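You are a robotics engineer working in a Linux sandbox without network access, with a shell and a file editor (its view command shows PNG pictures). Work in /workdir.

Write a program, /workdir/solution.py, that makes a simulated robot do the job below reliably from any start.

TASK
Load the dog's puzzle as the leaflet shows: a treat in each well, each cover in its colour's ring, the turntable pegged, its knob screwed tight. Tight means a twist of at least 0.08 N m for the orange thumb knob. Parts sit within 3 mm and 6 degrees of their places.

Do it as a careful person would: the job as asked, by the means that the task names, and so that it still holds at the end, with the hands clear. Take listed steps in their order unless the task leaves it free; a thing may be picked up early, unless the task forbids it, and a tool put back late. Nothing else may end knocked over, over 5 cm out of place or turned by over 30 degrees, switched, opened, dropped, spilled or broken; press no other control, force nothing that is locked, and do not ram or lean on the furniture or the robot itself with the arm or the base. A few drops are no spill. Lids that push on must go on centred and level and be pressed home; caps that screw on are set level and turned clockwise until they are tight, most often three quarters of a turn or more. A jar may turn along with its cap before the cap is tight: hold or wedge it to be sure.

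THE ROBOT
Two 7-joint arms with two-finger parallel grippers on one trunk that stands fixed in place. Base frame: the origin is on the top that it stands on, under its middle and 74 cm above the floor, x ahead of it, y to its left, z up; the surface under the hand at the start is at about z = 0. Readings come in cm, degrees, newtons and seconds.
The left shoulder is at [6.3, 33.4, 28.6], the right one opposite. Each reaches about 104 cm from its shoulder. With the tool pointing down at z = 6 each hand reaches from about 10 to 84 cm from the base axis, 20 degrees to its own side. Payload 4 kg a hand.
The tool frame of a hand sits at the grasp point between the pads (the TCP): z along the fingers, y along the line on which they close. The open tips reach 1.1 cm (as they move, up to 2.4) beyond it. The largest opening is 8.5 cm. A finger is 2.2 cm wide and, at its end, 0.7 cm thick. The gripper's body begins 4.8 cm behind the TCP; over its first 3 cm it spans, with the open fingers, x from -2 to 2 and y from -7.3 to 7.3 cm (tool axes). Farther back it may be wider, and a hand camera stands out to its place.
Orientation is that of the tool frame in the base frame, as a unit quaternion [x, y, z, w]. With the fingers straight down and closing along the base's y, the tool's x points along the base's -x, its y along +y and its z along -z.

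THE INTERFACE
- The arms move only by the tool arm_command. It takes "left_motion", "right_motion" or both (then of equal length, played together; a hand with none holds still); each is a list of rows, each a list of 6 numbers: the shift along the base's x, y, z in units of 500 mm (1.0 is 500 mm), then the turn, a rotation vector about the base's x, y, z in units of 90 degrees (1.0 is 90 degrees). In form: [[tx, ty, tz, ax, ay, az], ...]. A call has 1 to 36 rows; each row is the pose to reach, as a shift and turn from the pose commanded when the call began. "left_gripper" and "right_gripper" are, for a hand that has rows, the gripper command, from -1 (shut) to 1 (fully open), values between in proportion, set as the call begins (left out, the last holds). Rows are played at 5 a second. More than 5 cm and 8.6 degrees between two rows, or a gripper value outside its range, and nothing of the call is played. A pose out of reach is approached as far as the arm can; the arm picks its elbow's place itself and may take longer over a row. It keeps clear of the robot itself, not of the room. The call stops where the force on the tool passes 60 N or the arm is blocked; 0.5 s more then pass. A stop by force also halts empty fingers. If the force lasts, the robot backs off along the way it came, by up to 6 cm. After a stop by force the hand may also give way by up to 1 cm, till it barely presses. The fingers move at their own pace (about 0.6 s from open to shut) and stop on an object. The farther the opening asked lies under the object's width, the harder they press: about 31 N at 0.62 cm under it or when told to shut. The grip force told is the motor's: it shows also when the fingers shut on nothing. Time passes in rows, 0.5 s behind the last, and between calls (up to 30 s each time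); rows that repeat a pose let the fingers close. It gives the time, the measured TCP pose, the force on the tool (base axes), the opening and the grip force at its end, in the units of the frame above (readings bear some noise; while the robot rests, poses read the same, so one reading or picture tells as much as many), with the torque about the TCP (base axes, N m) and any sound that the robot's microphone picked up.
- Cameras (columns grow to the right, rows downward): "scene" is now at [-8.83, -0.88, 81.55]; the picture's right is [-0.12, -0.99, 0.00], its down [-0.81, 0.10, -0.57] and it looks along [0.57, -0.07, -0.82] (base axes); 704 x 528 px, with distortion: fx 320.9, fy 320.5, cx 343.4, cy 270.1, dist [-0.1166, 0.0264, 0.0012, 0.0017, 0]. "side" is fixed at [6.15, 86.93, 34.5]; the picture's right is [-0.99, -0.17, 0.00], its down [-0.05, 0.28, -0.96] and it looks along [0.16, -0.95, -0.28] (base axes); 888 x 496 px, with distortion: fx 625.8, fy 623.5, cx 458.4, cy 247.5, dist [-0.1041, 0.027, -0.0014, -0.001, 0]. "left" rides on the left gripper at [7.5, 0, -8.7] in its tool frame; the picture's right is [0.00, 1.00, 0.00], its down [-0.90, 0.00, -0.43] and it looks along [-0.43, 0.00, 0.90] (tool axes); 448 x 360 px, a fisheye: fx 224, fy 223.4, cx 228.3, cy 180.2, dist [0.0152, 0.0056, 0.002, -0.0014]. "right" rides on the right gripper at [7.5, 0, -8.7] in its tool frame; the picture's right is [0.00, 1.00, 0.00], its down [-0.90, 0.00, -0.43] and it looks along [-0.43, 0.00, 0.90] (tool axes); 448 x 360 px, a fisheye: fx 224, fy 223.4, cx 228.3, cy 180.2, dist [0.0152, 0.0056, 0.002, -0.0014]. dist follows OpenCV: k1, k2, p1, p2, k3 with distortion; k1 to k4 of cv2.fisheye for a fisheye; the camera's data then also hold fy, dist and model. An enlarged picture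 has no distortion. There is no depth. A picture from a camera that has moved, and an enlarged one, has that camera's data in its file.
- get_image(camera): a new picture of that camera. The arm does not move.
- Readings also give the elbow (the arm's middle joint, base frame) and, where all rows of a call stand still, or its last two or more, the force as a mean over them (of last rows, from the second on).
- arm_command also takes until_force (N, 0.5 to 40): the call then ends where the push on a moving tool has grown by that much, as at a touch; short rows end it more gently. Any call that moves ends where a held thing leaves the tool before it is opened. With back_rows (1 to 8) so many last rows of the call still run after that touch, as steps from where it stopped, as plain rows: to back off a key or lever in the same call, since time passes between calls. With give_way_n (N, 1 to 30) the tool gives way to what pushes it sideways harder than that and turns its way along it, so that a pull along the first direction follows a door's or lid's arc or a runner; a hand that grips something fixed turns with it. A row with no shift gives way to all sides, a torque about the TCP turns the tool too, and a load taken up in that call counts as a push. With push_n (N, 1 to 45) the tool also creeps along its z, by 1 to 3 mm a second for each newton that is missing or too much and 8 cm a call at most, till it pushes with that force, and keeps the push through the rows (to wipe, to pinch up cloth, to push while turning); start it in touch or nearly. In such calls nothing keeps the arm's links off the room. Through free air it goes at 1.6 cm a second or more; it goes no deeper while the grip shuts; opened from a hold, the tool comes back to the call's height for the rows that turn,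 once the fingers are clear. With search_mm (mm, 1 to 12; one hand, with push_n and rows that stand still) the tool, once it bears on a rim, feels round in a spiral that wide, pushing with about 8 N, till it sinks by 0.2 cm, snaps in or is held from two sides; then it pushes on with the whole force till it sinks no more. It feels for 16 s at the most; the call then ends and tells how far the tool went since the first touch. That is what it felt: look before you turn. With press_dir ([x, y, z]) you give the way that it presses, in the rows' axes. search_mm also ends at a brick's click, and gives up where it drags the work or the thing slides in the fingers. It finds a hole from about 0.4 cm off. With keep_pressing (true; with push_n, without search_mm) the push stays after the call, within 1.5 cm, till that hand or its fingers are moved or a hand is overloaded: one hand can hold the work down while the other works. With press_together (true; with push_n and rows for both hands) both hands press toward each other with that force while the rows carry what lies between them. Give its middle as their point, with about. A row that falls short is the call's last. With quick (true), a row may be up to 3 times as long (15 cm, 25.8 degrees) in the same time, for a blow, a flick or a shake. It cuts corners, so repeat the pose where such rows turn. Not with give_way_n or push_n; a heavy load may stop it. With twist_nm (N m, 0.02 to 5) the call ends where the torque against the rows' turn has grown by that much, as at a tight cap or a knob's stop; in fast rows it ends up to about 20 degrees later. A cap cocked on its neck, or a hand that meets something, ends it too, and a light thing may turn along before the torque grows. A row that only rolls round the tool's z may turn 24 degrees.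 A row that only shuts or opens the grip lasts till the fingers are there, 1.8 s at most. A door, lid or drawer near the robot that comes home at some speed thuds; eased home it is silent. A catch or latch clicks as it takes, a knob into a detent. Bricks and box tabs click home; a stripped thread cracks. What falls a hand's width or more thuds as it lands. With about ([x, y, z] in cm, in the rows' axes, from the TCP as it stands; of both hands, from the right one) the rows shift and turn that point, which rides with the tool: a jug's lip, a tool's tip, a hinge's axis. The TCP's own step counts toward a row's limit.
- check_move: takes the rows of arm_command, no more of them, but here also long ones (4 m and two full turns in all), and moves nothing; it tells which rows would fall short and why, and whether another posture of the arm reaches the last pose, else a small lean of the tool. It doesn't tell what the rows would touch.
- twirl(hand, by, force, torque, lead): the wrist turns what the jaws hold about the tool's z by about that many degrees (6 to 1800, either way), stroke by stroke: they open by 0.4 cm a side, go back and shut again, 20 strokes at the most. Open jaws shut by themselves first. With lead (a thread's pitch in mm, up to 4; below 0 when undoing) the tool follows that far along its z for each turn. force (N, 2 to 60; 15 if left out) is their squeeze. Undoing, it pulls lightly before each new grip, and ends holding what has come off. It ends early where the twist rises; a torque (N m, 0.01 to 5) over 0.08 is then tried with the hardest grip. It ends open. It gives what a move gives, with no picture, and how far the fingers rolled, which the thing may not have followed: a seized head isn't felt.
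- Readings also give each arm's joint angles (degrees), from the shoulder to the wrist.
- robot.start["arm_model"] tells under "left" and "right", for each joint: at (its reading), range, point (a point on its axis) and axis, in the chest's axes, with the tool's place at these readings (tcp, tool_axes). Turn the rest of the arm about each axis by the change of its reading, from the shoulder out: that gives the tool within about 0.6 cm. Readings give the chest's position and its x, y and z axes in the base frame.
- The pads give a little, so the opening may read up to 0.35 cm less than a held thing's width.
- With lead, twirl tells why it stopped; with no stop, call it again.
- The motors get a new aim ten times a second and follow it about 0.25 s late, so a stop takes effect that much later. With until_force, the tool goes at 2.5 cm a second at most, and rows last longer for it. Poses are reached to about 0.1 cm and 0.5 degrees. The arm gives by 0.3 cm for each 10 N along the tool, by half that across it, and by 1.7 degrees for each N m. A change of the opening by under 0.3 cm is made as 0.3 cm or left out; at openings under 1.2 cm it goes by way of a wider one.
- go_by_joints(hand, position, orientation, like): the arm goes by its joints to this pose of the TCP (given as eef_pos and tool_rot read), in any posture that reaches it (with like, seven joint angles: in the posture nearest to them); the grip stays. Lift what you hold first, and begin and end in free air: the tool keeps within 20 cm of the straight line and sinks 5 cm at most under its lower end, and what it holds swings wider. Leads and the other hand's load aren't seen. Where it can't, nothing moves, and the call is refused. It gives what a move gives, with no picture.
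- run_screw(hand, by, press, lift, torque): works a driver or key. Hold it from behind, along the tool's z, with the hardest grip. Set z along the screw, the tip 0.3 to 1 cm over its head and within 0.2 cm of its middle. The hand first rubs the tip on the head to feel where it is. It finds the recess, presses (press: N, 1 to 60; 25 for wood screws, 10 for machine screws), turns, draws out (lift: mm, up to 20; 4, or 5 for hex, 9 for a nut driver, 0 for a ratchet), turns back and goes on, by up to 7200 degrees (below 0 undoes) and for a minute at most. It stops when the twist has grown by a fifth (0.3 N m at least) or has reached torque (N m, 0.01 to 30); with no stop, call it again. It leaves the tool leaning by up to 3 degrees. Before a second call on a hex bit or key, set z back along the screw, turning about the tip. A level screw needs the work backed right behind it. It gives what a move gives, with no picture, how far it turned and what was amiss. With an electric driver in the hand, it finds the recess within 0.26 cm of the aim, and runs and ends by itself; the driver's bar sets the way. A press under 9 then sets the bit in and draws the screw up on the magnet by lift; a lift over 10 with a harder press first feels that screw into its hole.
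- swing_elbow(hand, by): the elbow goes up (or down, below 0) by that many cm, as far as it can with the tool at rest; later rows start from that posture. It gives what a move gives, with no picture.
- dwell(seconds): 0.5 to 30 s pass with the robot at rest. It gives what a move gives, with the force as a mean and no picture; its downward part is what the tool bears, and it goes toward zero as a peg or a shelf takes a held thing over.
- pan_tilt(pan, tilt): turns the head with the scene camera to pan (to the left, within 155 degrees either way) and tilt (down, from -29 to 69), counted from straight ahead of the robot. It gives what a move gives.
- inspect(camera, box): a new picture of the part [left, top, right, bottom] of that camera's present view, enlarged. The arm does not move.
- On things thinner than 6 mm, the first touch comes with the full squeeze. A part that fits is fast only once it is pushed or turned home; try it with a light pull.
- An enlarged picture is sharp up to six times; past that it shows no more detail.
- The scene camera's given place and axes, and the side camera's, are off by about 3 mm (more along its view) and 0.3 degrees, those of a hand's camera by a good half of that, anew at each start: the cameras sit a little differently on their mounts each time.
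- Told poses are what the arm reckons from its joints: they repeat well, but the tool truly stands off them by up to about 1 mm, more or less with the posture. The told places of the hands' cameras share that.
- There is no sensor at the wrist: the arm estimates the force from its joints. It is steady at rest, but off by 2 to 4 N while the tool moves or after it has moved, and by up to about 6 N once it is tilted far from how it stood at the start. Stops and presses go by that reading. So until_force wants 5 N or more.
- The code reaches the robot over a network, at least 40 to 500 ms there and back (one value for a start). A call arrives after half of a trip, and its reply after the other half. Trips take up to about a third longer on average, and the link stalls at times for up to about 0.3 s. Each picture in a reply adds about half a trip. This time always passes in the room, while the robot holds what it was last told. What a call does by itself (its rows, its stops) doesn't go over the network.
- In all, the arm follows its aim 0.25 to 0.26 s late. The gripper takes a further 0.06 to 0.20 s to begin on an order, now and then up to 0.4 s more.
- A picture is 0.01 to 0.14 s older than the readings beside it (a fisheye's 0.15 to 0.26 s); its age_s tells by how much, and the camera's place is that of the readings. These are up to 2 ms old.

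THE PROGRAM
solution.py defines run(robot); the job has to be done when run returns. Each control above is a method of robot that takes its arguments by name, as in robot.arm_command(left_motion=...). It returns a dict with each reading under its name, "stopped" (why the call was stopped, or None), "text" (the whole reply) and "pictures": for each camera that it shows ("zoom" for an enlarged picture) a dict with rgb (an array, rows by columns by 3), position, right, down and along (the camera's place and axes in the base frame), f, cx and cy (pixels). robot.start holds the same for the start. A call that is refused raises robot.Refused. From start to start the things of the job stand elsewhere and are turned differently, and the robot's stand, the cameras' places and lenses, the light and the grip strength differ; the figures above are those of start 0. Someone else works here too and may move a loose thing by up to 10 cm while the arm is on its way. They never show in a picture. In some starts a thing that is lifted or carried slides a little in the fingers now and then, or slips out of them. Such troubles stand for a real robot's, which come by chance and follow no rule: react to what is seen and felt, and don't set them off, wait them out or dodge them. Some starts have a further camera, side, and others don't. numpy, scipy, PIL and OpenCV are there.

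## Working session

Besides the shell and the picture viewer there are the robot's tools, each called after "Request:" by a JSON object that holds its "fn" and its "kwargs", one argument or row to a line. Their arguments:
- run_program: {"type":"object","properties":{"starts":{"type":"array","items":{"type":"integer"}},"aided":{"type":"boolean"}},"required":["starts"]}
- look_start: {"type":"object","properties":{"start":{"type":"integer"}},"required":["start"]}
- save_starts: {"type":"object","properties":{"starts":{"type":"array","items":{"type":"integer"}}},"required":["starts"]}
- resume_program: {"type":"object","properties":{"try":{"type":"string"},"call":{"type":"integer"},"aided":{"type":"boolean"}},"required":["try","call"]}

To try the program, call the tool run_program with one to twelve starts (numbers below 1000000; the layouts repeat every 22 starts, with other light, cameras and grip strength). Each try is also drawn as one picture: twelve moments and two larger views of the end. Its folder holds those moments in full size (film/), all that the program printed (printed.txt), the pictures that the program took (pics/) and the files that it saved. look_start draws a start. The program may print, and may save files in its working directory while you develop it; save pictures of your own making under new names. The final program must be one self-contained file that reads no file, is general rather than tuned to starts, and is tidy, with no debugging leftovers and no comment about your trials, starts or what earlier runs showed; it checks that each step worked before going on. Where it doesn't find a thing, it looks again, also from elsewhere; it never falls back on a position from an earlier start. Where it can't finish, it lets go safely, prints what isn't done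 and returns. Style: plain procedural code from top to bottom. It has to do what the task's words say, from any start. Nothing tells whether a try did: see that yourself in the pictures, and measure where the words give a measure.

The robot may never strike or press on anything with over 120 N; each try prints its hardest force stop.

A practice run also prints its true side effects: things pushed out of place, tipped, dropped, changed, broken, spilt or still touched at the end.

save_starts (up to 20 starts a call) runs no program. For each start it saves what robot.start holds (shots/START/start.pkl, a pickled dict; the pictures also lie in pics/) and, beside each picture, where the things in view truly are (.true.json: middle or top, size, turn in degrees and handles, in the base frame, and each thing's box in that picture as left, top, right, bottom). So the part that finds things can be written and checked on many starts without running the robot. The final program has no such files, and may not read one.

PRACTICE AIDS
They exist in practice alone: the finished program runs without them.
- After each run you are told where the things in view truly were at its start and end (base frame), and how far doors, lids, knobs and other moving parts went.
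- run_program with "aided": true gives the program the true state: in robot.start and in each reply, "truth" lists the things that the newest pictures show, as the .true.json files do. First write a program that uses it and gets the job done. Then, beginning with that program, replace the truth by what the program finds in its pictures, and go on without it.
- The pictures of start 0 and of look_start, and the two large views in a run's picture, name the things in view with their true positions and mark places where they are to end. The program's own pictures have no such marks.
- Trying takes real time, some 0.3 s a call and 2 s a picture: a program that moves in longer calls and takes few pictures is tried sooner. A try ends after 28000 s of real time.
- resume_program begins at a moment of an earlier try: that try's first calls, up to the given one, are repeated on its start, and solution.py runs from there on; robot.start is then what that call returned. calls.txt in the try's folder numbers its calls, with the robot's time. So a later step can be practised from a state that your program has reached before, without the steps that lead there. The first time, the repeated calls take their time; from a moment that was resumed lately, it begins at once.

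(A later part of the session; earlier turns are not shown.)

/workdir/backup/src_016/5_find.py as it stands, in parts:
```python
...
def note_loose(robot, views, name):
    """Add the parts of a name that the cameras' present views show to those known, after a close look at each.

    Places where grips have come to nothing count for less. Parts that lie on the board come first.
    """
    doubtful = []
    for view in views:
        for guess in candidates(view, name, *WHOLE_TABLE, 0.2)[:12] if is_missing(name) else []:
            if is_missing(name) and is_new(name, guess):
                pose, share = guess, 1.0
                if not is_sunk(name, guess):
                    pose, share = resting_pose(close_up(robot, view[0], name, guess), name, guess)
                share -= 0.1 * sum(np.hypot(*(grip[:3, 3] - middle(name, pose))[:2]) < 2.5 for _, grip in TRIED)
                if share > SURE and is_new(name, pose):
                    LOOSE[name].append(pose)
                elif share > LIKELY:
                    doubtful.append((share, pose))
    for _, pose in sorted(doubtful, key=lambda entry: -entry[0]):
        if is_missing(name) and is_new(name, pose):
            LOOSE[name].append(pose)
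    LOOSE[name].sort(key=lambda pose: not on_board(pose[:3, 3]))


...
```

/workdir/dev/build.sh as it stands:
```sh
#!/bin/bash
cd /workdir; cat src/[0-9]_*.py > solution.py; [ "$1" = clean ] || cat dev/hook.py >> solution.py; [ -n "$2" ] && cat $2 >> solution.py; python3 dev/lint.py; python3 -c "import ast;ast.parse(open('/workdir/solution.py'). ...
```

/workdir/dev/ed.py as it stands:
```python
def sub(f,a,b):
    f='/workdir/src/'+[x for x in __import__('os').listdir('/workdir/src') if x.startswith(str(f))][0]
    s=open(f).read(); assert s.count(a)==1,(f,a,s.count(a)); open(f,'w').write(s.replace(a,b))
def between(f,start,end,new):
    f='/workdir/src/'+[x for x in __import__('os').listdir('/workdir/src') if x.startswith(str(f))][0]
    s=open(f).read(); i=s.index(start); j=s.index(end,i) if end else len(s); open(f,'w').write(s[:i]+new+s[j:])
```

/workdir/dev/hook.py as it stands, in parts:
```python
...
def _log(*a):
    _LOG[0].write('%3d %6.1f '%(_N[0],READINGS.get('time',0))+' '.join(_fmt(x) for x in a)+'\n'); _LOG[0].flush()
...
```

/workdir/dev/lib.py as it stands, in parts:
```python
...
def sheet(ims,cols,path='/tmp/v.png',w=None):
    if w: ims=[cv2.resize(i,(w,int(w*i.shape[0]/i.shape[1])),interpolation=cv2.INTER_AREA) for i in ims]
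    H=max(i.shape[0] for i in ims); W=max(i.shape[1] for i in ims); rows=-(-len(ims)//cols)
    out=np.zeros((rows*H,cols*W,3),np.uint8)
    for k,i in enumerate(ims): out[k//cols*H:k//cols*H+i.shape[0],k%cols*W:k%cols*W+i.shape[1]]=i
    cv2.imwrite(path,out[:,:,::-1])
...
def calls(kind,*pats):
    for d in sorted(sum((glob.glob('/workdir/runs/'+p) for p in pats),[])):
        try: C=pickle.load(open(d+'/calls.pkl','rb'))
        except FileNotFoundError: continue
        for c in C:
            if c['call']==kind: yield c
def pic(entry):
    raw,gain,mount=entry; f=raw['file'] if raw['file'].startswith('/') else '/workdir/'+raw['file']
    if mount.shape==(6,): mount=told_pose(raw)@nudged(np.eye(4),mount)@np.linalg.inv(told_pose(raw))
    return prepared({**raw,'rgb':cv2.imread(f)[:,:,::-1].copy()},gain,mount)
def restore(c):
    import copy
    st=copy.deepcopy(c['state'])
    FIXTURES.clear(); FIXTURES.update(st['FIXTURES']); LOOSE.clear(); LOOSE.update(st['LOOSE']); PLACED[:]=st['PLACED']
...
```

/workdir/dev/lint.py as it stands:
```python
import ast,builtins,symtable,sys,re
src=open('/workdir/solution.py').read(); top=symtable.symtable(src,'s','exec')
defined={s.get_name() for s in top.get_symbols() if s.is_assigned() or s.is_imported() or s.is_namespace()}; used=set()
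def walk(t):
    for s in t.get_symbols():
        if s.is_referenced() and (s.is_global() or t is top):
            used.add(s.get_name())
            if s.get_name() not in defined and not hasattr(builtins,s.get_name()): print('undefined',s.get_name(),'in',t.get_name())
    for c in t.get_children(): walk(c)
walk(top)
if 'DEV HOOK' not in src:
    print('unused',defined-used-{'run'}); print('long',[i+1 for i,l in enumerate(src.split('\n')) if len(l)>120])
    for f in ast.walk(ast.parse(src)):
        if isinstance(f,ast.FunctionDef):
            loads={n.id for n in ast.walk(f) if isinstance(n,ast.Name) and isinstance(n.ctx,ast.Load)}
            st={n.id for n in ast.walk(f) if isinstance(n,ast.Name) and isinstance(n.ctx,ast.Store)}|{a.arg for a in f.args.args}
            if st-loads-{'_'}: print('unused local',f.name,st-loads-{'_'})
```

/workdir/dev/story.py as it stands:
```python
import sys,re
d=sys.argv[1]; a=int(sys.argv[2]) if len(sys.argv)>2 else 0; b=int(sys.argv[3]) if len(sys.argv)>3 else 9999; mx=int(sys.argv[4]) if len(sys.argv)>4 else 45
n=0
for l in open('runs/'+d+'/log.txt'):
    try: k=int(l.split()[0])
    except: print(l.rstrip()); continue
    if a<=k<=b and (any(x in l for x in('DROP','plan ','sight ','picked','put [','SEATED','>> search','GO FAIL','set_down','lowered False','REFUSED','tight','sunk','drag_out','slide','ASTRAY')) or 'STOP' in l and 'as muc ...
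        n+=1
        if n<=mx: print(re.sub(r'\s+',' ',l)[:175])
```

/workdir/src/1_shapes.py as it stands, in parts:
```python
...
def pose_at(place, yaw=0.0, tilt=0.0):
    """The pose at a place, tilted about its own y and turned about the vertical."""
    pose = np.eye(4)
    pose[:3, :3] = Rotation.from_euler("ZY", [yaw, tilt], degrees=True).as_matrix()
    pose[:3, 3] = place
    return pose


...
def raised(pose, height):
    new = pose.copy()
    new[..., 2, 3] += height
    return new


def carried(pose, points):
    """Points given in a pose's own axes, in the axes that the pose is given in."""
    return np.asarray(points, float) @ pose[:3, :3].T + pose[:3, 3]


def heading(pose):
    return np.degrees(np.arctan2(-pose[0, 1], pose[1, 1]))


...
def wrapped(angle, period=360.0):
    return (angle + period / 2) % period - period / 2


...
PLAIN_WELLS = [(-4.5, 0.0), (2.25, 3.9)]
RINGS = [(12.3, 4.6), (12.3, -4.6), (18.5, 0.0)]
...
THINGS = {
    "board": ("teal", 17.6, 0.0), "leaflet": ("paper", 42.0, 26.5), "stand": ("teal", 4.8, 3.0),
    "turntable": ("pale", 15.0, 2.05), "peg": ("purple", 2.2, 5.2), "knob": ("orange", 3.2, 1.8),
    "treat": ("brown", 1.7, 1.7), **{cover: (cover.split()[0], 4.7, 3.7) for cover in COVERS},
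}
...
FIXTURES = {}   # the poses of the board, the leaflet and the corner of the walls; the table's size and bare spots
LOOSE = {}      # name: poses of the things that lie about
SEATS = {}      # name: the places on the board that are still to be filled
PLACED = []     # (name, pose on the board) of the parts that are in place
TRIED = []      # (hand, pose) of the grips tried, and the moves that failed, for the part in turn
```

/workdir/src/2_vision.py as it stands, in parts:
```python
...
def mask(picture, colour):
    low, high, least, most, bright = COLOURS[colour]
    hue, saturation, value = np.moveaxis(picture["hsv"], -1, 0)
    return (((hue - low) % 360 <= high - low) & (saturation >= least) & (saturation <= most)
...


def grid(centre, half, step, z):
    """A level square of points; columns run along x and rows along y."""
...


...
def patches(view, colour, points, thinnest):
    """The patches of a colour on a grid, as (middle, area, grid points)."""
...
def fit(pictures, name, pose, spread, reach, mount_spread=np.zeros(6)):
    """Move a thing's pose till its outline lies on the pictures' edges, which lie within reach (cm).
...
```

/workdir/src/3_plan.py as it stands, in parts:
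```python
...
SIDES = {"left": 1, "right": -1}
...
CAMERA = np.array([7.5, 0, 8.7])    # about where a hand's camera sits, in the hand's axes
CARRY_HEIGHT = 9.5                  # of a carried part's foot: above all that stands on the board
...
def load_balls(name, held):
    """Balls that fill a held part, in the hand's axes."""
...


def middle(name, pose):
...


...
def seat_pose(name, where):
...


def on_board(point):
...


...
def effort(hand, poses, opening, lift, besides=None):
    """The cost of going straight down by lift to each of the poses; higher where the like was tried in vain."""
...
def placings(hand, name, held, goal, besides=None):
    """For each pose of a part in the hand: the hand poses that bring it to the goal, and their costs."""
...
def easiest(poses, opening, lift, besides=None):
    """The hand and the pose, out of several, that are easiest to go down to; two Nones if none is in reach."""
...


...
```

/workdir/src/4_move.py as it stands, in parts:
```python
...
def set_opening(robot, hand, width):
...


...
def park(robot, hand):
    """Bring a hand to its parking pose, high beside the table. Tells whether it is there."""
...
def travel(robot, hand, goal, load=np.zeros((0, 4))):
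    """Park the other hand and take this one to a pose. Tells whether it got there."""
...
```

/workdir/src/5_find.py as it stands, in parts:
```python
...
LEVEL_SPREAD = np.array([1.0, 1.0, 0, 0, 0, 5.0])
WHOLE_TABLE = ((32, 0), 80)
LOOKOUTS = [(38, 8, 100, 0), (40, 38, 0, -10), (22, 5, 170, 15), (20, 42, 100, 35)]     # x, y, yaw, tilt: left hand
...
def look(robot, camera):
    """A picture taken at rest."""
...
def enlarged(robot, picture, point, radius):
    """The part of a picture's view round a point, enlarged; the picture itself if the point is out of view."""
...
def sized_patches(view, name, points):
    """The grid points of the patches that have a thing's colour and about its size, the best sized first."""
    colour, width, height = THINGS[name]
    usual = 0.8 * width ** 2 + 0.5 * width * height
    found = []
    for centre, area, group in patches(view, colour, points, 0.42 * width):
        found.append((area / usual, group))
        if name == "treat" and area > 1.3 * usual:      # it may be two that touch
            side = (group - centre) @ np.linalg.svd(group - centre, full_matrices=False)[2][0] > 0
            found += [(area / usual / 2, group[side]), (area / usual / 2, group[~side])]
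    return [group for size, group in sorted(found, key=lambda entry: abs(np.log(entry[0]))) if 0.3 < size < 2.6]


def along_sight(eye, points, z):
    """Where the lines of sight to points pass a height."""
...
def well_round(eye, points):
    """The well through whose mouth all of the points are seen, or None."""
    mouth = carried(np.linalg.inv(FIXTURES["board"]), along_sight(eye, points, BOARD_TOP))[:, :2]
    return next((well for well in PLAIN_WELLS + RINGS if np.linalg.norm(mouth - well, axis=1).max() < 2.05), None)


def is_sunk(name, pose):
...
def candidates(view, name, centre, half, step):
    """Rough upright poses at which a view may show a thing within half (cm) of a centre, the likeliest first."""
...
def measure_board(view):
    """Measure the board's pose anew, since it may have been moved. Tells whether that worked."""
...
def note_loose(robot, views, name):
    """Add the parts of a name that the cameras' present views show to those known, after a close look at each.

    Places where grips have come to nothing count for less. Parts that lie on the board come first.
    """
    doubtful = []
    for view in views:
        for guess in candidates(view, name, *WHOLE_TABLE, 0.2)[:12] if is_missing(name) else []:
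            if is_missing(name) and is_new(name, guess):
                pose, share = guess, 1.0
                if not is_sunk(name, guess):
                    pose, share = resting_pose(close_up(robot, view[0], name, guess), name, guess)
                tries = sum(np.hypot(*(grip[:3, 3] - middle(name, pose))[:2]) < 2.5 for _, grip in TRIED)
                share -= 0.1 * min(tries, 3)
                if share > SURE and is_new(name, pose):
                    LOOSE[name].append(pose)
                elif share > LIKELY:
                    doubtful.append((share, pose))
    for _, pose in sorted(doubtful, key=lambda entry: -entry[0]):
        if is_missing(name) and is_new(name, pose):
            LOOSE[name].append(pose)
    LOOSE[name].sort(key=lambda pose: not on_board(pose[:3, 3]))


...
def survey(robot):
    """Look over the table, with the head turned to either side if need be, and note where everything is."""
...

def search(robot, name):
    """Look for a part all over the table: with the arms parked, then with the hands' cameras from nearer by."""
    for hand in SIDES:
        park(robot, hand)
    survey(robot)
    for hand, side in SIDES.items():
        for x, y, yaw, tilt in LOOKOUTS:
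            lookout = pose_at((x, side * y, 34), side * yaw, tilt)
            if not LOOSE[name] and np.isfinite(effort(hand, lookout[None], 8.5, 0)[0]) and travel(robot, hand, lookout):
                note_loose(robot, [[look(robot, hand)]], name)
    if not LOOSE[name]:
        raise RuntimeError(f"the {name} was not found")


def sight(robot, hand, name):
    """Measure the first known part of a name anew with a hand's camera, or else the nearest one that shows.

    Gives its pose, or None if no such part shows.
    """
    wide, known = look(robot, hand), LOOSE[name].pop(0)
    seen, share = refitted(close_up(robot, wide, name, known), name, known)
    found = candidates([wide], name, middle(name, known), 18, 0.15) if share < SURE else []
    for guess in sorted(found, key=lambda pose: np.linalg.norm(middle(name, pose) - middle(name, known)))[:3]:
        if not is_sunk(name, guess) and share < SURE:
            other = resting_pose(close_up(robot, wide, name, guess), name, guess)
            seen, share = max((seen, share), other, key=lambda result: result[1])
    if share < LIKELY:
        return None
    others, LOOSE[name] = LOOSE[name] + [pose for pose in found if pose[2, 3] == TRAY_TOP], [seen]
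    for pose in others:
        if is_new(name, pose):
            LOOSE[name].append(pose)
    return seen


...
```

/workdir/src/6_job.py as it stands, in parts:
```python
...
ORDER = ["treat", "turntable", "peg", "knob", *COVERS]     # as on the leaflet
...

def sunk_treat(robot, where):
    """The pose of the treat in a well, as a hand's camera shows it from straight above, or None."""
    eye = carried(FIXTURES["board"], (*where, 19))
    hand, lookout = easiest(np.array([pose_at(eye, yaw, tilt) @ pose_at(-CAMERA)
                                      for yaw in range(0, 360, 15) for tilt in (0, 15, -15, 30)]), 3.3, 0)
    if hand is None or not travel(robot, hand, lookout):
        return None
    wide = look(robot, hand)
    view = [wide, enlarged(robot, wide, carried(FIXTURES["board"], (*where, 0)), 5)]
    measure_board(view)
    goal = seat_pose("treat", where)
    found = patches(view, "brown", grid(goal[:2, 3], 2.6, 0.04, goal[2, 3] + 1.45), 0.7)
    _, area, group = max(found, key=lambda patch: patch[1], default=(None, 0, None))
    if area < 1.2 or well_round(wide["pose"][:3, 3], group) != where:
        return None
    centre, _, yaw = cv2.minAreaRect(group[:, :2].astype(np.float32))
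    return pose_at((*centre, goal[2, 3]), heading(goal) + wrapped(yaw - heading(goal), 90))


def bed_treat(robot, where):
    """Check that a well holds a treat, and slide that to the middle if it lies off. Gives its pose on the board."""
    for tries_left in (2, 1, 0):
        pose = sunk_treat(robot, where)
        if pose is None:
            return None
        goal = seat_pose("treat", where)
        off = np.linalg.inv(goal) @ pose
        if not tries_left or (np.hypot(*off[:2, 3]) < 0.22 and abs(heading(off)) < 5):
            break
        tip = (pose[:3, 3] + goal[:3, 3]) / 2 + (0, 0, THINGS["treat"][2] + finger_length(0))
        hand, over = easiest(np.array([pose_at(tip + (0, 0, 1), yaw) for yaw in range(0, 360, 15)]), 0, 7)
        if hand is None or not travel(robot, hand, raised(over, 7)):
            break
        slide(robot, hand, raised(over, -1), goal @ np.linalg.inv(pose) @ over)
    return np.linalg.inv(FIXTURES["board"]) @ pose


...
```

```bash
cd /workdir && python3 dev/story.py 018_start138 228 360 34; echo; python3 dev/story.py 018_start142 262 345 22
```

```text
237 312.9 plan treat <33.25 -18.27 3.20 y2.4 l0.0> -> [left <33.25 -18.27 6.35 y-87.6 l0.0> None] 
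244 331.9 sight treat <24.03 -20.85 1.08 y4.0 l1.8> 
249 336.9 sunk [18.50 0.00] None 
249 336.9 !! ASTRAY treat None 
249 336.9 >> search treat 
271 351.9 plan treat <33.06 -18.46 3.20 y5.7 l0.0> -> [left <33.06 -18.46 6.35 y5.7 l0.0> None] 
278 367.1 sight treat <24.26 -20.93 1.36 y6.6 l5.0> 
279 369.5 plan treat <24.26 -20.93 1.36 y6.6 l5.0> -> [None None None] 
279 369.5 >> drag_out treat <24.26 -20.93 1.36 y6.6 l5.0> 
279 369.5 >> search treat 
301 383.4 plan treat <33.16 -18.54 3.20 y8.2 l0.0> -> [right <33.38 -18.51 6.43 y8.2 l8.0> None] 
307 397.0 sight treat <26.20 -20.60 3.20 y11.3 l0.0> 
308 399.3 plan treat <26.20 -20.60 3.20 y11.3 l0.0> -> [left <26.20 -20.60 6.35 y-78.7 l0.0> None] 
315 411.2 sight treat None 
316 413.6 >> search treat 
352 464.3 plan treat <19.85 -47.22 0.40 y-8.9 l0.0> -> [right <20.28 -47.29 3.68 y-8.9 l16.0> None] 
359 479.7 sight treat <19.61 -47.31 0.40 y-11.8 l0.0> 

265 318.9 sight turntable <19.64 17.54 0.00 y-86.9 l0.0> 
269 322.7 sight turntable <19.61 17.57 0.00 y-87.0 l0.0> 
274 326.9 . arm r [19.57 17.59 11.23] w 0.00 F [-0.50 0.20 -0.50] [73, 40, -2, 86, 2, 54, 2] STOP stopped in row 7 (right hand): the held thing left the tool; the commanded po
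274 328.6 picked <0.02 -0.01 -3.15 y-164.8 l0.5> 
274 328.6 put [False <0.02 -0.01 -3.15 y-164.8 l0.5>] 
276 330.9 !! ASTRAY turntable None 
276 330.9 >> search turntable 
295 343.6 plan turntable <19.44 17.54 0.00 y-86.3 l0.0> -> [right <19.44 17.54 3.15 y48.7 l0.0> None] 
301 354.3 sight turntable <19.50 17.56 0.00 y-86.3 l0.0> 
308 359.6 sight turntable <25.79 16.65 0.00 y-86.1 l0.0> 
309 362.1 plan turntable <25.79 16.65 0.00 y-86.1 l0.0> -> [right <25.79 16.65 3.15 y48.9 l0.0> None] 
314 365.4 sight turntable <25.79 16.61 0.00 y-85.9 l0.0> 
318 369.1 sight turntable <25.78 16.64 0.00 y-85.8 l0.0> 
327 376.6 . arm r [25.83 16.59 10.97] w 0.00 F [0.00 0.90 -1.80] [68, 41, -1, 84, 0, 54, -20] STOP stopped in row 6 (right hand): the held thing left the tool; the commanded p
327 378.2 picked <0.03 -0.00 -3.22 y-134.6 l0.1> 
327 378.2 put [False <0.03 -0.00 -3.22 y-134.6 l0.1>] 
329 380.6 !! ASTRAY turntable None 
329 380.6 >> search turntable 
```

```bash
cd /workdir && python3 dev/harvest.py runs/018_start138; awk '$1>=205 && $1<=272' runs/018_start138/log.txt | grep "survey treat\|sight\|fit treat\|plan\|PLACED" | cut -c1-120 | head -40; grep "survey treat" runs/018_start138/log.txt | cut -c1-250; python3 - <<'E'
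exec(open('/workdir/dev/lib.py').read())
ims=[]
for c in calls('survey','018_start138'):
    if c['n']==271:
        for e in c['pics'][:9]:
            p=pic(e); im=p['rgb'].copy(); m=mask(p,'brown')>0; im[m]=(im[m]*0.5+np.array([127,0,127])).astype(np.uint8); ims.append(im)
sheet([ims[k] for k in (2,4,5,6,7,8)],3,w=440)
E
```

```text
Done: the puzzle is loaded.
sim 1031.3 real 40 calls 639
211  296.3 PLACED treat <12.32 -4.55 -2.20 y-2.3 l0.0>
231  312.9    fit treat 1 <33.25 -18.27 3.20 y2.4 l0.0> share 0.68
231  312.9    fit treat 1 <33.23 -18.43 3.20 y6.5 l0.0> share 0.66
231  312.9    fit treat 1 <33.24 -18.46 3.20 y2.2 l0.0> share 0.61
231  312.9    fit treat 1 <33.16 -18.85 2.67 y-0.4 l5.1> share 0.74
231  312.9    fit treat 1 <33.21 -19.24 2.29 y7.0 l6.1> share 0.81
231  312.9    fit treat 1 <33.16 -18.85 2.67 y-0.4 l5.1> share 0.74
231  312.9    fit treat 1 <33.21 -19.24 2.29 y7.0 l6.1> share 0.81
232  312.9    fit treat 1 <48.31 -9.66 0.00 y41.9 l0.0> share 0.32
232  312.9    fit treat 1 <48.32 -9.64 0.00 y44.8 l0.0> share 0.30
232  312.9    fit treat 1 <48.51 -10.65 0.00 y-36.2 l0.0> share 0.07
232  312.9    fit treat 1 <48.36 -10.00 0.22 y45.0 l1.5> share 0.33
232  312.9    fit treat 1 <48.21 -9.69 0.01 y44.7 l5.3> share 0.37
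232  312.9    fit treat 1 <48.36 -10.00 0.22 y45.0 l1.5> share 0.33
232  312.9    fit treat 1 <48.21 -9.69 0.01 y44.7 l5.3> share 0.37
233  312.9    fit treat 1 <4.71 -0.79 0.00 y-20.3 l0.0> share 0.23
233  312.9    fit treat 1 <4.54 -0.55 0.00 y26.0 l0.0> share 0.12
233  312.9    fit treat 1 <4.37 -0.64 0.00 y-23.7 l0.0> share 0.21
233  312.9    fit treat 1 <4.33 -0.63 0.26 y-21.9 l9.0> share 0.32
233  312.9    fit treat 1 <4.39 -0.63 0.26 y-23.2 l12.0> share 0.32
233  312.9    fit treat 1 <4.33 -0.63 0.26 y-21.9 l9.0> share 0.32
233  312.9    fit treat 1 <4.39 -0.63 0.26 y-23.2 l12.0> share 0.32
234  312.9    fit treat 1 <5.44 5.54 0.00 y-0.0 l0.0> share 0.00
234  312.9    fit treat 1 <5.44 5.54 0.00 y30.0 l0.0> share 0.00
234  312.9    fit treat 1 <5.44 5.54 0.00 y-30.0 l0.0> share 0.00
234  312.9    fit treat 1 <5.44 5.54 0.00 y-0.0 l1.0> share 0.00
234  312.9    fit treat 1 <5.44 5.54 0.00 y-0.0 l1.0> share 0.00
234  312.9    fit treat 1 <5.44 5.54 0.00 y-0.0 l1.0> share 0.00
234  312.9    fit treat 1 <5.44 5.54 0.00 y-0.0 l1.0> share 0.00
235  312.9    fit treat 1 <2.01 4.61 0.00 y22.2 l0.0> share 0.19
235  312.9    fit treat 1 <2.41 4.41 0.00 y30.0 l0.0> share 0.00
235  312.9    fit treat 1 <2.37 4.54 0.00 y-31.3 l0.0> share 0.10
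235  312.9    fit treat 1 <1.60 4.35 0.09 y24.6 l0.7> share 0.21
235  312.9    fit treat 1 <1.58 4.32 0.12 y25.1 l1.2> share 0.22
235  312.9    fit treat 1 <1.60 4.35 0.09 y24.6 l0.7> share 0.21
235  312.9    fit treat 1 <1.58 4.32 0.12 y25.1 l1.2> share 0.22
236  312.9    fit treat 1 <16.46 0.66 0.00 y-27.5 l0.0> share 0.19
236  312.9    fit treat 1 <16.30 0.60 0.00 y36.7 l0.0> share 0.07
236  312.9    fit treat 1 <16.53 0.62 0.00 y-30.2 l0.0> share 0.19
236  312.9    fit treat 1 <16.51 0.64 0.01 y-29.3 l2.1> share 0.19
 25   26.7 survey treat [<25.22 -47.23 0.40 y-38.7 l0.0> <27.35 -42.49 0.40 y-18.2 l0.0> <21.60 -42.45 0.40 y-30.9 l0.0> <22.65 -51.73 0.40 y-6.2 l0.0>]    
237  312.9 survey treat [<33.25 -18.27 3.20 y2.4 l0.0>] 
271  351.9 survey treat [<33.06 -18.46 3.20 y5.7 l0.0>] 
301  383.4 survey treat [<33.16 -18.54 3.20 y8.2 l0.0>] 
339  427.7 survey treat []
```

View /tmp/v.png

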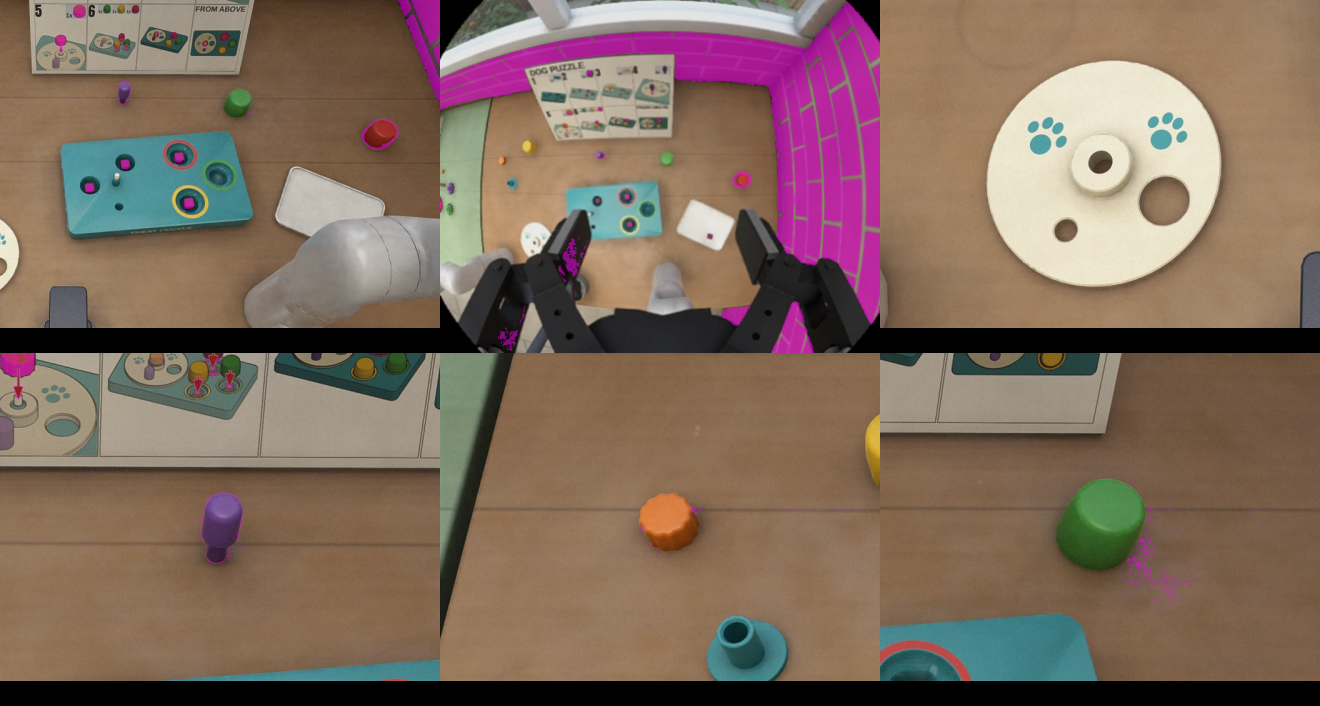

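```bash
cd /workdir && python3 - <<'E'
exec(open('/workdir/dev/lib.py').read())
C=list(calls('survey','018_start138'))
for c in C[:3]:
    restore(c if c['n']>30 else C[1]); FIXTURES['board']=c['after']; SEATS.clear(); SEATS.update(C[1]['state']['SEATS'])
    P=[pic(e) for e in c['pics'][:5]]
    print('call',c['n'],FIXTURES['board'][:3,3],FIXTURES['corner'][:3,3],heading(FIXTURES['corner']).round(1),FIXTURES['table'])
    for v in (P[:3],P[3:4],P[4:5]):
        eye=v[0]['pose'][:3,3]; pts=grid(*WHOLE_TABLE,0.2,0.85)
        near=[(ce[:2].round(1).tolist(),round(a/3.76,2)) for ce,a,g in patches(v,'brown',pts,0.42*1.7) if np.hypot(ce[0]-20,ce[1]+47)<4]
        cand=candidates(v,'treat',*WHOLE_TABLE,0.2)
        b,sh,_=fit(v,'board',FIXTURES['board'],LEVEL_SPREAD,1.6)
        print('  near',near,'cands',len(cand),[p[:3,3].round(1).tolist() for p in cand[:3]],'board',b[:2,3],round(sh,2))
        if c['n']>30:
          for g in sized_patches(v,'treat',pts):
            if on_board(along_sight(eye,g.mean(0),3.2)):
                print('      mouth',[round(min(np.linalg.norm(carried(np.linalg.inv(B),along_sight(eye,g,3.2))[:,:2]-w,axis=1).max() for w in PLAIN_WELLS+RINGS),2) for B in (FIXTURES['board'],b)],end='')
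          print()
E
```

```text
call 25 [27.05 -8.27  3.2 ] [ 76. -73.   0.] -0.0 [ 85.5 119.5]
  near [] cands 4 [[25.3, -47.2, 0.4], [27.4, -42.5, 0.4], [21.7, -42.4, 0.4]] board [27.05 -8.27] 0.76
  near [] cands 0 [] board [27.81 -8.05] 0.56
  near [([19.6, -47.2], np.float64(0.27))] cands 1 [[22.0, -42.4, 0.4]] board [27.2  -7.81] 0.48
call 237 [27.06 -8.27  3.2 ] [ 76. -73.   0.] -0.0 [ 85.5 119.5]
  near [] cands 0 [] board [27.06 -8.27] 0.77
      mouth [np.float64(1.36), np.float64(1.36)]      mouth [np.float64(1.72), np.float64(1.72)]      mouth [np.float64(1.38), np.float64(1.38)]      mouth [np.float64(1.42), np.float64(1.42)]
  near [] cands 2 [[33.3, -17.9, 3.2], [48.6, -10.5, 0.0]] board [27.6  -8.02] 0.57
      mouth [np.float64(2.36), np.float64(1.9)]
  near [([19.4, -47.6], np.float64(0.24))] cands 5 [[4.9, -0.1, 0.0], [5.4, 5.5, 0.0], [2.4, 4.4, 0.0]] board [27.22 -8.16] 0.47
      mouth [np.float64(1.24), np.float64(1.14)]      mouth [np.float64(0.91), np.float64(1.02)]
call 271 [27.06 -8.27  3.2 ] [ 76. -73.   0.] -0.0 [ 85.5 119.5]
  near [] cands 0 [] board [27.06 -8.27] 0.76
      mouth [np.float64(1.37), np.float64(1.37)]      mouth [np.float64(1.72), np.float64(1.72)]      mouth [np.float64(1.42), np.float64(1.42)]      mouth [np.float64(1.42), np.float64(1.42)]
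  near [] cands 1 [[33.3, -18.0, 3.2]] board [27.42 -8.07] 0.55
      mouth [np.float64(2.54), np.float64(2.16)]
  near [([19.4, -47.6], np.float64(0.24))] cands 2 [[5.0, 5.4, 0.0], [12.0, -3.2, 0.0]] board [27.22 -8.14] 0.48
      mouth [np.float64(1.24), np.float64(1.15)]      mouth [np.float64(0.85), np.float64(0.87)]
```

```bash
cd /workdir && python3 - <<'E'
exec(open('dev/ed.py').read())
sub(5,'''    return [group for size, group in sorted(found, key=lambda entry: abs(np.log(entry[0]))) if 0.3 < size < 2.6]
''','''    least = 0.15 if name == "treat" else 0.3    # blur eats much of so small a patch
    return [group for size, group in sorted(found, key=lambda entry: abs(np.log(entry[0]))) if least < size < 2.6]
''')
sub(5,'''    return next((well for well in PLAIN_WELLS + RINGS if np.linalg.norm(mouth - well, axis=1).max() < 2.05), None)
''','''    return next((well for well in PLAIN_WELLS + RINGS
                 if np.linalg.norm(mouth - well, axis=1).max() < (3.0 if well in RINGS else 2.25)), None)
''')
sub(5,'''                tries = sum(np.hypot(*(grip[:3, 3] - middle(name, pose))[:2]) < 2.5 for _, grip in TRIED)
                share -= 0.1 * min(tries, 3)
''','''                share -= 0.1 * sum(np.hypot(*(grip[:3, 3] - middle(name, pose))[:2]) < 2.5 for _, grip in TRIED)
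''')
between(5,'def search(','def sight(','''def look_from_nearby(robot, name):
    """Take the hands' cameras from lookout to lookout over the table, till a part of a name shows."""
    for hand, side in SIDES.items():
        for x, y, yaw, tilt in LOOKOUTS:
            lookout = pose_at((x, side * y, 34), side * yaw, tilt)
            if not LOOSE[name] and np.isfinite(effort(hand, lookout[None], 8.5, 0)[0]) and travel(robot, hand, lookout):
                note_loose(robot, [[look(robot, hand)]], name)


def search(robot, name):
    """Look for a part all over the table: with the arms parked, then from nearby, and then all over again."""
    for _ in range(2):
        for hand in SIDES:
            park(robot, hand)
        survey(robot)
        look_from_nearby(robot, name)
        if LOOSE[name]:
            return
        TRIED.clear()   # places that were given up count again
    raise RuntimeError(f"the {name} was not found")


''')
E
cat > /tmp/tr.py <<'E'
exec(open('/workdir/dev/lib.py').read())
tot=0;miss=[];false=[];onb=[]
for d in sorted(glob.glob('/workdir/runs/01[2-8]*/calls.pkl')):
    r=d.split('/')[-2]; C=list(calls('survey',r))
    if len(C)<2: continue
    for c in C[:4]:
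        if not c['truth']: continue
        T=[t['centre'] for t in c['truth'] if t['name']=='dog treat']
        restore(c if c is not C[0] else C[1])
        if c is C[0]: PLACED.clear()
        st=(c if c is not C[0] else C[1])['state']; SEATS.clear(); SEATS.update(st.get('SEATS',{}))
        if 'treat' not in SEATS or 'corner' not in FIXTURES: continue
        if c is C[0]: SEATS['treat']=PLAIN_WELLS+RINGS
        if not SEATS['treat']: continue
        FIXTURES['board']=c['after']
        P=[pic(e) for e in c['pics'][:5]]
        cand=[candidates(v,'treat',*WHOLE_TABLE,0.2) for v in (P[:3],P[3:4],P[4:5])]; tot+=1
        false.append([len(k) for k in cand])
        loose=[t for t in T if t[2]<1.6 or t[2]>2.5]
        for t in loose:
            if not any(np.hypot(*(p[:2,3]-t[:2]))<2 for k in cand for p in k[:12]): miss.append((r,c['n'],t))
        for k in cand:
            for p in k:
                if p[2,3]>3 and not any(np.hypot(*(p[:2,3]-t[:2]))<2 for t in loose): onb.append((r,c['n'],carried(np.linalg.inv(c['after']),p[:3,3]).round(1).tolist()))
print(tot,'missed',miss); print('cands per view',np.mean(false,0),np.max(false,0)); print('false on board',onb)
E
python3 /tmp/tr.py
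```

```text
65 missed [('013_start11', 284, [43.9, 7.6, 3.6]), ('013_start12', 293, [40.9, -6.5, 3.6]), ('013_start12', 326, [40.9, -6.5, 3.6]), ('013_start12', 358, [40.9, -6.5, 3.6]), ('013_start16', 240, [33.3, 9.9, 3.6]), ('013_start16', 299, [33.3, 9.9, 3.6])]
cands per view [4.23 2.65 7.22] [ 7  6 28]
false on board [('013_start12', 326, [15.1, 4.7, 0.0]), ('014_start17', 26, [9.3, 2.5, 0.0]), ('016_start28', 100, [-7.7, -6.6, 0.0]), ('016_start28', 100, [-4.4, -4.8, 0.0]), ('016_start32', 26, [2.1, -3.7, 0.0]), ('016_start39', 26, [9.4, 2.9, 0.0])]
```

```bash
cd /workdir && for d in runs/01[01278]*; do awk -v d=$d '/>> install/{part=$5" "$6; n++} /left the tool/{print d, "part#" n, part, $2}' $d/log.txt; done; python3 - <<'E'
exec(open('/workdir/dev/lib.py').read())
A=[]
for c in calls('sunk_treat','016*','018*'):
    if c['result'] is None or len(c['pics'])<2: continue
    FIXTURES['board']=c['after']; view=[pic(e) for e in c['pics'][:2]]; goal=seat_pose('treat',c['args'][0])
    f=patches(view,"brown",grid(goal[:2,3],2.6,0.04,goal[2,3]+1.45),0.7); A.append(max(p[1] for p in f))
print(len(A),np.percentile(A,[0,10,50,90,100]))
E
```

```text
runs/011_start1 part#2 treat [2.25 159.5
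runs/011_start8 part#6 turntable [0 309.4
runs/012_start8 part#6 turntable  316.0
runs/017_start122 part#7 peg  447.6
runs/017_start124 part#7 peg  370.8
runs/017_start124 part#10 yellow cover 818.1
runs/018_start142 part#6 turntable  326.9
runs/018_start142 part#6 turntable  376.6
runs/018_start142 part#7 peg  458.5
60 [2.38 2.42 2.51 2.57 2.62]
```

```bash
cd /workdir && python3 - <<'E'
exec(open('dev/ed.py').read())
between(6,'def sunk_treat(','def bed_treat(','')
sub(5,'''def look_from_nearby(robot, name):
    """Take the hands' cameras from lookout to lookout over the table, till a part of a name shows."""
''','''def sunk_treat(robot, where):
    """The pose of the topmost treat in a well, as a hand's camera shows it from straight above, or None."""
    eye = carried(FIXTURES["board"], (*where, 19))
    hand, lookout = easiest(np.array([pose_at(eye, yaw, tilt) @ pose_at(-CAMERA)
                                      for yaw in range(0, 360, 15) for tilt in (0, 15, -15, 30)]), 3.3, 0)
    if hand is None or not travel(robot, hand, lookout):
        return None
    wide = look(robot, hand)
    view = [wide, enlarged(robot, wide, carried(FIXTURES["board"], (*where, 0)), 5)]
    measure_board(view)
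    goal = seat_pose("treat", where)
    found = patches(view, "brown", grid(goal[:2, 3], 2.6, 0.04, goal[2, 3] + 1.45), 0.7)
    _, area, group = max(found, key=lambda patch: patch[1], default=(None, 0, None))
    if area < 1.2 or well_round(wide["pose"][:3, 3], group) != where:
        return None
    centre, _, yaw = cv2.minAreaRect(group[:, :2].astype(np.float32))
    pose = pose_at((*centre, goal[2, 3]), heading(goal) + wrapped(yaw - heading(goal), 90))
    if area > 2.9 and where not in SEATS["treat"]:      # one that lies on another looks larger
        return raised(pose, THINGS["treat"][2])
    return pose


def look_from_nearby(robot, name):
    """Take the hands' cameras over the table till a part of a name shows; for a treat, over the filled wells too."""
''')
sub(5,'''                note_loose(robot, [[look(robot, hand)]], name)
''','''                note_loose(robot, [[look(robot, hand)]], name)
    for well in PLAIN_WELLS + RINGS if name == "treat" else []:
        pose = None if LOOSE[name] or well in SEATS[name] else sunk_treat(robot, well)
        if pose is not None and not is_sunk(name, pose):
            LOOSE[name].append(pose)
''')
E
cat > dev/stack.py <<'E'


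# ================= DEV: drop a treat onto another, stop after the treats =================
_put0=put; _ST=[0]; ORDER=['treat']
def put(robot,hand,name,held,where):
    rng=np.random.default_rng(int(abs(FIXTURES['board'][0,3])*1e3)+_ST[0])
    if name=='treat' and len(SEATS['treat'])==1 and _ST[0]<2:
        _ST[0]+=1; w=(RINGS[:2] if _ST[0]==1 else PLAIN_WELLS)[rng.integers(2)]
        goal=seat_pose(name,np.add(w,rng.uniform(-.6,.6,2)))
        places,cost=(a[0] for a in placings(hand,name,held[None],goal@pose_at((0,0,0),rng.uniform(0,90))))
        if np.isfinite(cost.min()):
            p=places[cost.argmin()]; travel(robot,hand,raised(p,CARRY_HEIGHT-(p@held)[2,3]),load_balls(name,held))
            _log('!! DROP on',w); set_opening(robot,hand,3.0); set_opening(robot,hand,0); return False,held
    return _put0(robot,hand,name,held,where)
E
dev/build.sh x dev/stack.py
```

```text
1540 solution.py
```

Request:
{"fn": "run_program", "kwargs": {
  "starts": [50,51,55,60,63],
  "aided": true
}}

```text
start 50: the program ran to its end; ended at 598 s after 469 calls; force stops 0; side effects: none; picture: runs/019_start50/film.png
truly, at the start (base frame, cm): puzzle board middle [28.0, -15.0, 3.2], turned -85.0 degrees; dog treat middle [27.9, -42.5, 1.3], turned -108.0 degrees; dog treat middle [25.8, -47.3, 1.3], turned -128.0 degrees; dog treat middle [23.3, -51.8, 1.3], turned -96.0 degrees; dog treat middle [22.1, -42.5, 1.3], turned -121.0 degrees; dog treat middle [19.7, -47.3, 1.3], turned -102.0 degrees; red puzzle cover middle [38.6, -58.4, 1.9], turned 133.0 degrees; yellow puzzle cover middle [51.0, 19.1, 1.9], turned -174.0 degrees; green puzzle cover middle [45.5, -32.7, 1.9], turned 138.0 degrees; puzzle turntable middle [15.1, 15.8, 1.0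], turned -117.0 degrees; locking peg middle [46.8, -10.6, 2.6], turned 4.0 degrees; orange thumb knob middle [46.2, 33.5, 0.9], turned 139.0 degrees; leaflet middle [62.9, -13.5, 13.3], turned -90.0 degrees; treat tray middle [23.3, -46.1, 0.4], turned -116.0 degrees; peg stand middle [37.0, 27.5, 1.5], turned -90.0 degrees
truly, at the end (base frame, cm): puzzle board middle [28.0, -15.0, 3.2], turned -85.0 degrees; dog treat middle [27.0, -3.6, 1.9], turned 5.0 degrees; dog treat middle [33.1, -20.0, 1.9], turned -85.0 degrees; dog treat middle [24.0, -20.8, 1.9], turned 5.0 degrees; dog treat middle [31.4, -10.4, 1.9], turned -85.0 degrees; dog treat middle [29.1, -26.7, 1.9], turned 5.0 degrees; red puzzle cover middle [38.6, -58.4, 1.9], turned 133.0 degrees; yellow puzzle cover middle [51.0, 19.1, 1.9], turned -174.0 degrees; green puzzle cover middle [45.5, -32.7, 1.9], turned 138.0 degrees; puzzle turntable middle [15.1, 15.8, 1.0], turned -117.0 degrees; locking peg middle [46.8, -10.6, 2.6], turned 4.0 degrees; orange thumb knob middle [46.2, 33.5, 0.9], turned 139.0 degrees
Done: the puzzle is loaded.
sim 597.7 real 747 calls 469

start 51: the program ran to its end; ended at 646 s after 524 calls; force stops 0; side effects: none; picture: runs/019_start51/film.png
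truly, at the start (base frame, cm): puzzle board middle [25.3, 6.2, 3.2], turned -153.0 degrees; dog treat middle [26.3, -16.2, 1.3], turned -83.0 degrees; dog treat middle [26.4, -21.5, 1.3], turned -103.0 degrees; dog treat middle [26.0, -26.6, 1.3], turned -71.0 degrees; dog treat middle [21.0, -18.7, 1.3], turned -96.0 degrees; dog treat middle [20.8, -24.1, 1.3], turned -77.0 degrees; red puzzle cover middle [41.3, -13.2, 1.9], turned -79.0 degrees; yellow puzzle cover middle [42.5, 30.2, 1.9], turned 35.0 degrees; green puzzle cover middle [48.7, -8.4, 1.9], turned -82.0 degrees; puzzle turntable middle [28.4, 31.3, 1.0], turned -173.0 degrees; locking peg middle [63.1, 38.2, 2.6], turned 37.0 degrees; orange thumb knob middle [29.7, 43.9, 0.9], turned 107.0 degrees; leaflet middle [63.6, 4.8, 13.3], turned -92.0 degrees; treat tray middle [23.6, -21.4, 0.4], turned -91.0 degrees; peg stand middle [37.0, 47.5, 1.5], turned -90.0 degrees
truly, at the end (base frame, cm): puzzle board middle [25.3, 6.2, 3.2], turned -153.0 degrees; dog treat middle [18.3, 7.7, 1.9], turned -60.0 degrees; dog treat middle [35.4, 11.4, 1.9], turned -62.0 degrees; dog treat middle [31.1, 4.7, 1.9], turned -60.0 degrees; dog treat middle [14.9, 0.8, 1.9], turned -153.0 degrees; dog treat middle [22.4, -0.5, 1.9], turned -66.0 degrees; red puzzle cover middle [41.3, -13.2, 1.9], turned -79.0 degrees; yellow puzzle cover middle [42.5, 30.2, 1.9], turned 35.0 degrees; green puzzle cover middle [48.7, -8.4, 1.9], turned -82.0 degrees; puzzle turntable middle [28.4, 31.3, 1.0], turned -173.0 degrees; locking peg middle [63.1, 38.2, 2.6], turned 37.0 degrees; orange thumb knob middle [29.7, 43.9, 0.9], turned 107.0 degrees
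Done: the puzzle is loaded.
sim 645.8 real 857 calls 524

start 55: the program ran to its end; ended at 832 s after 651 calls; force stops 0; side effects: none; picture: runs/019_start55/film.png
truly, at the start (base frame, cm): puzzle board middle [32.9, 10.5, 3.2], turned 173.0 degrees; dog treat middle [29.6, -5.4, 1.3], turned -76.0 degrees; dog treat middle [30.3, -10.6, 1.3], turned -96.0 degrees; dog treat middle [30.6, -15.8, 1.3], turned -64.0 degrees; dog treat middle [24.7, -8.4, 1.3], turned -89.0 degrees; dog treat middle [25.1, -13.8, 1.3], turned -70.0 degrees; red puzzle cover middle [49.3, -13.9, 1.9], turned -99.0 degrees; yellow puzzle cover middle [20.4, 26.9, 1.9], turned 27.0 degrees; green puzzle cover middle [46.3, -24.8, 1.9], turned -152.0 degrees; puzzle turntable middle [21.5, 51.1, 1.0], turned 134.0 degrees; locking peg middle [38.9, 45.9, 2.6], turned 81.0 degrees; orange thumb knob middle [56.1, 48.5, 0.9], turned -115.0 degrees; treat tray middle [27.6, -10.9, 0.4], turned -84.0 degrees; peg stand middle [37.0, 57.5, 1.5], turned -90.0 degrees; leaflet middle [61.1, 19.3, 13.3], turned -90.0 degrees
truly, at the end (base frame, cm): puzzle board middle [32.9, 10.5, 3.2], turned 173.0 degrees; dog treat middle [26.8, 6.6, 1.9], turned -101.0 degrees; dog treat middle [36.6, 6.1, 1.9], turned -96.0 degrees; dog treat middle [44.1, 9.2, 1.9], turned -6.0 degrees; dog treat middle [27.9, 15.7, 1.9], turned -97.0 degrees; dog treat middle [21.2, 11.9, 1.9], turned 174.0 degrees; red puzzle cover middle [49.3, -13.9, 1.9], turned -99.0 degrees; yellow puzzle cover middle [20.4, 26.9, 1.9], turned 27.0 degrees; green puzzle cover middle [46.3, -24.8, 1.9], turned -152.0 degrees; puzzle turntable middle [21.5, 51.1, 1.0], turned 134.0 degrees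; locking peg middle [38.9, 45.9, 2.6], turned 81.0 degrees; orange thumb knob middle [56.1, 48.5, 0.9], turned -115.0 degrees
Done: the puzzle is loaded.
sim 832.3 real 1099 calls 651

start 60: the program ran to its end; ended at 969 s after 590 calls; force stops 0; side effects: none; picture: runs/019_start60/film.png
truly, at the start (base frame, cm): puzzle board middle [29.2, 5.4, 3.2], turned -91.0 degrees; dog treat middle [33.4, -20.5, 1.3], turned -112.0 degrees; dog treat middle [31.0, -25.1, 1.3], turned -132.0 degrees; dog treat middle [28.1, -29.5, 1.3], turned -100.0 degrees; dog treat middle [27.6, -20.1, 1.3], turned -125.0 degrees; dog treat middle [24.9, -24.7, 1.3], turned -106.0 degrees; red puzzle cover middle [46.3, 2.9, 1.9], turned 147.0 degrees; yellow puzzle cover middle [41.1, 31.0, 1.9], turned 42.0 degrees; green puzzle cover middle [9.9, 0.8, 1.9], turned -18.0 degrees; puzzle turntable middle [23.4, 33.3, 1.0], turned -172.0 degrees; locking peg middle [19.8, 46.7, 2.6], turned -73.0 degrees; orange thumb knob middle [47.4, 17.6, 0.9], turned 159.0 degrees; leaflet middle [62.5, 8.4, 13.3], turned -88.0 degrees; peg stand middle [37.0, 47.5, 1.5], turned -90.0 degrees; treat tray middle [28.6, -23.7, 0.4], turned -120.0 degrees
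truly, at the end (base frame, cm): puzzle board middle [29.2, 5.4, 3.2], turned -91.0 degrees; dog treat middle [33.7, -0.1, 1.9], turned -91.0 degrees; dog treat middle [33.2, 9.9, 1.9], turned -90.0 degrees; dog treat middle [29.6, 16.7, 1.9], turned -91.0 degrees; dog treat middle [28.9, -6.3, 1.9], turned 180.0 degrees; dog treat middle [24.4, 0.0, 1.9], turned -93.0 degrees; red puzzle cover middle [46.3, 2.9, 1.9], turned 147.0 degrees; yellow puzzle cover middle [41.1, 31.0, 1.9], turned 42.0 degrees; green puzzle cover middle [9.9, 0.8, 1.9], turned -18.0 degrees; puzzle turntable middle [23.4, 33.3, 1.0], turned -172.0 degrees; locking peg middle [19.8, 46.7, 2.6], turned -73.0 degrees; orange thumb knob middle [47.4, 17.6, 0.9], turned 159.0 degrees
Done: the puzzle is loaded.
sim 969.1 real 1138 calls 590

start 63: the program ran to its end; ended at 956 s after 712 calls; force stops 0; side effects: none; picture: runs/019_start63/film.png
truly, at the start (base frame, cm): puzzle board middle [29.7, 11.4, 3.2], turned 12.0 degrees; dog treat middle [23.6, -9.5, 1.3], turned -64.0 degrees; dog treat middle [25.4, -14.4, 1.3], turned -84.0 degrees; dog treat middle [26.7, -19.5, 1.3], turned -52.0 degrees; dog treat middle [19.4, -13.5, 1.3], turned -77.0 degrees; dog treat middle [20.9, -18.7, 1.3], turned -58.0 degrees; red puzzle cover middle [39.3, -33.7, 1.9], turned 84.0 degrees; yellow puzzle cover middle [51.4, 29.5, 1.9], turned -39.0 degrees; green puzzle cover middle [43.7, -8.1, 1.9], turned 162.0 degrees; puzzle turntable middle [23.4, 34.5, 1.0], turned 180.0 degrees; locking peg middle [19.2, 49.1, 2.6], turned -178.0 degrees; orange thumb knob middle [48.5, 40.0, 0.9], turned 38.0 degrees; leaflet middle [59.7, -1.6, 13.3], turned -90.0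 degrees; treat tray middle [22.7, -15.3, 0.4], turned -72.0 degrees; peg stand middle [37.0, 47.5, 1.5], turned -90.0 degrees
truly, at the end (base frame, cm): puzzle board middle [29.7, 11.4, 3.2], turned 12.0 degrees; dog treat middle [36.0, 8.1, 1.9], turned -79.0 degrees; dog treat middle [34.3, 17.1, 1.9], turned -78.0 degrees; dog treat middle [18.7, 9.3, 1.9], turned 14.0 degrees; dog treat middle [24.5, 14.4, 1.9], turned -78.0 degrees; dog treat middle [41.1, 13.7, 1.9], turned -168.0 degrees; red puzzle cover middle [39.3, -33.7, 1.9], turned 84.0 degrees; yellow puzzle cover middle [51.4, 29.5, 1.9], turned -39.0 degrees; green puzzle cover middle [43.7, -8.1, 1.9], turned 162.0 degrees; puzzle turntable middle [23.4, 34.5, 1.0], turned 180.0 degrees; locking peg middle [19.2, 49.1, 2.6], turned -178.0 degrees; orange thumb knob middle [48.5, 40.0, 0.9], turned 38.0 degrees
Done: the puzzle is loaded.
sim 956.1 real 1295 calls 712
```

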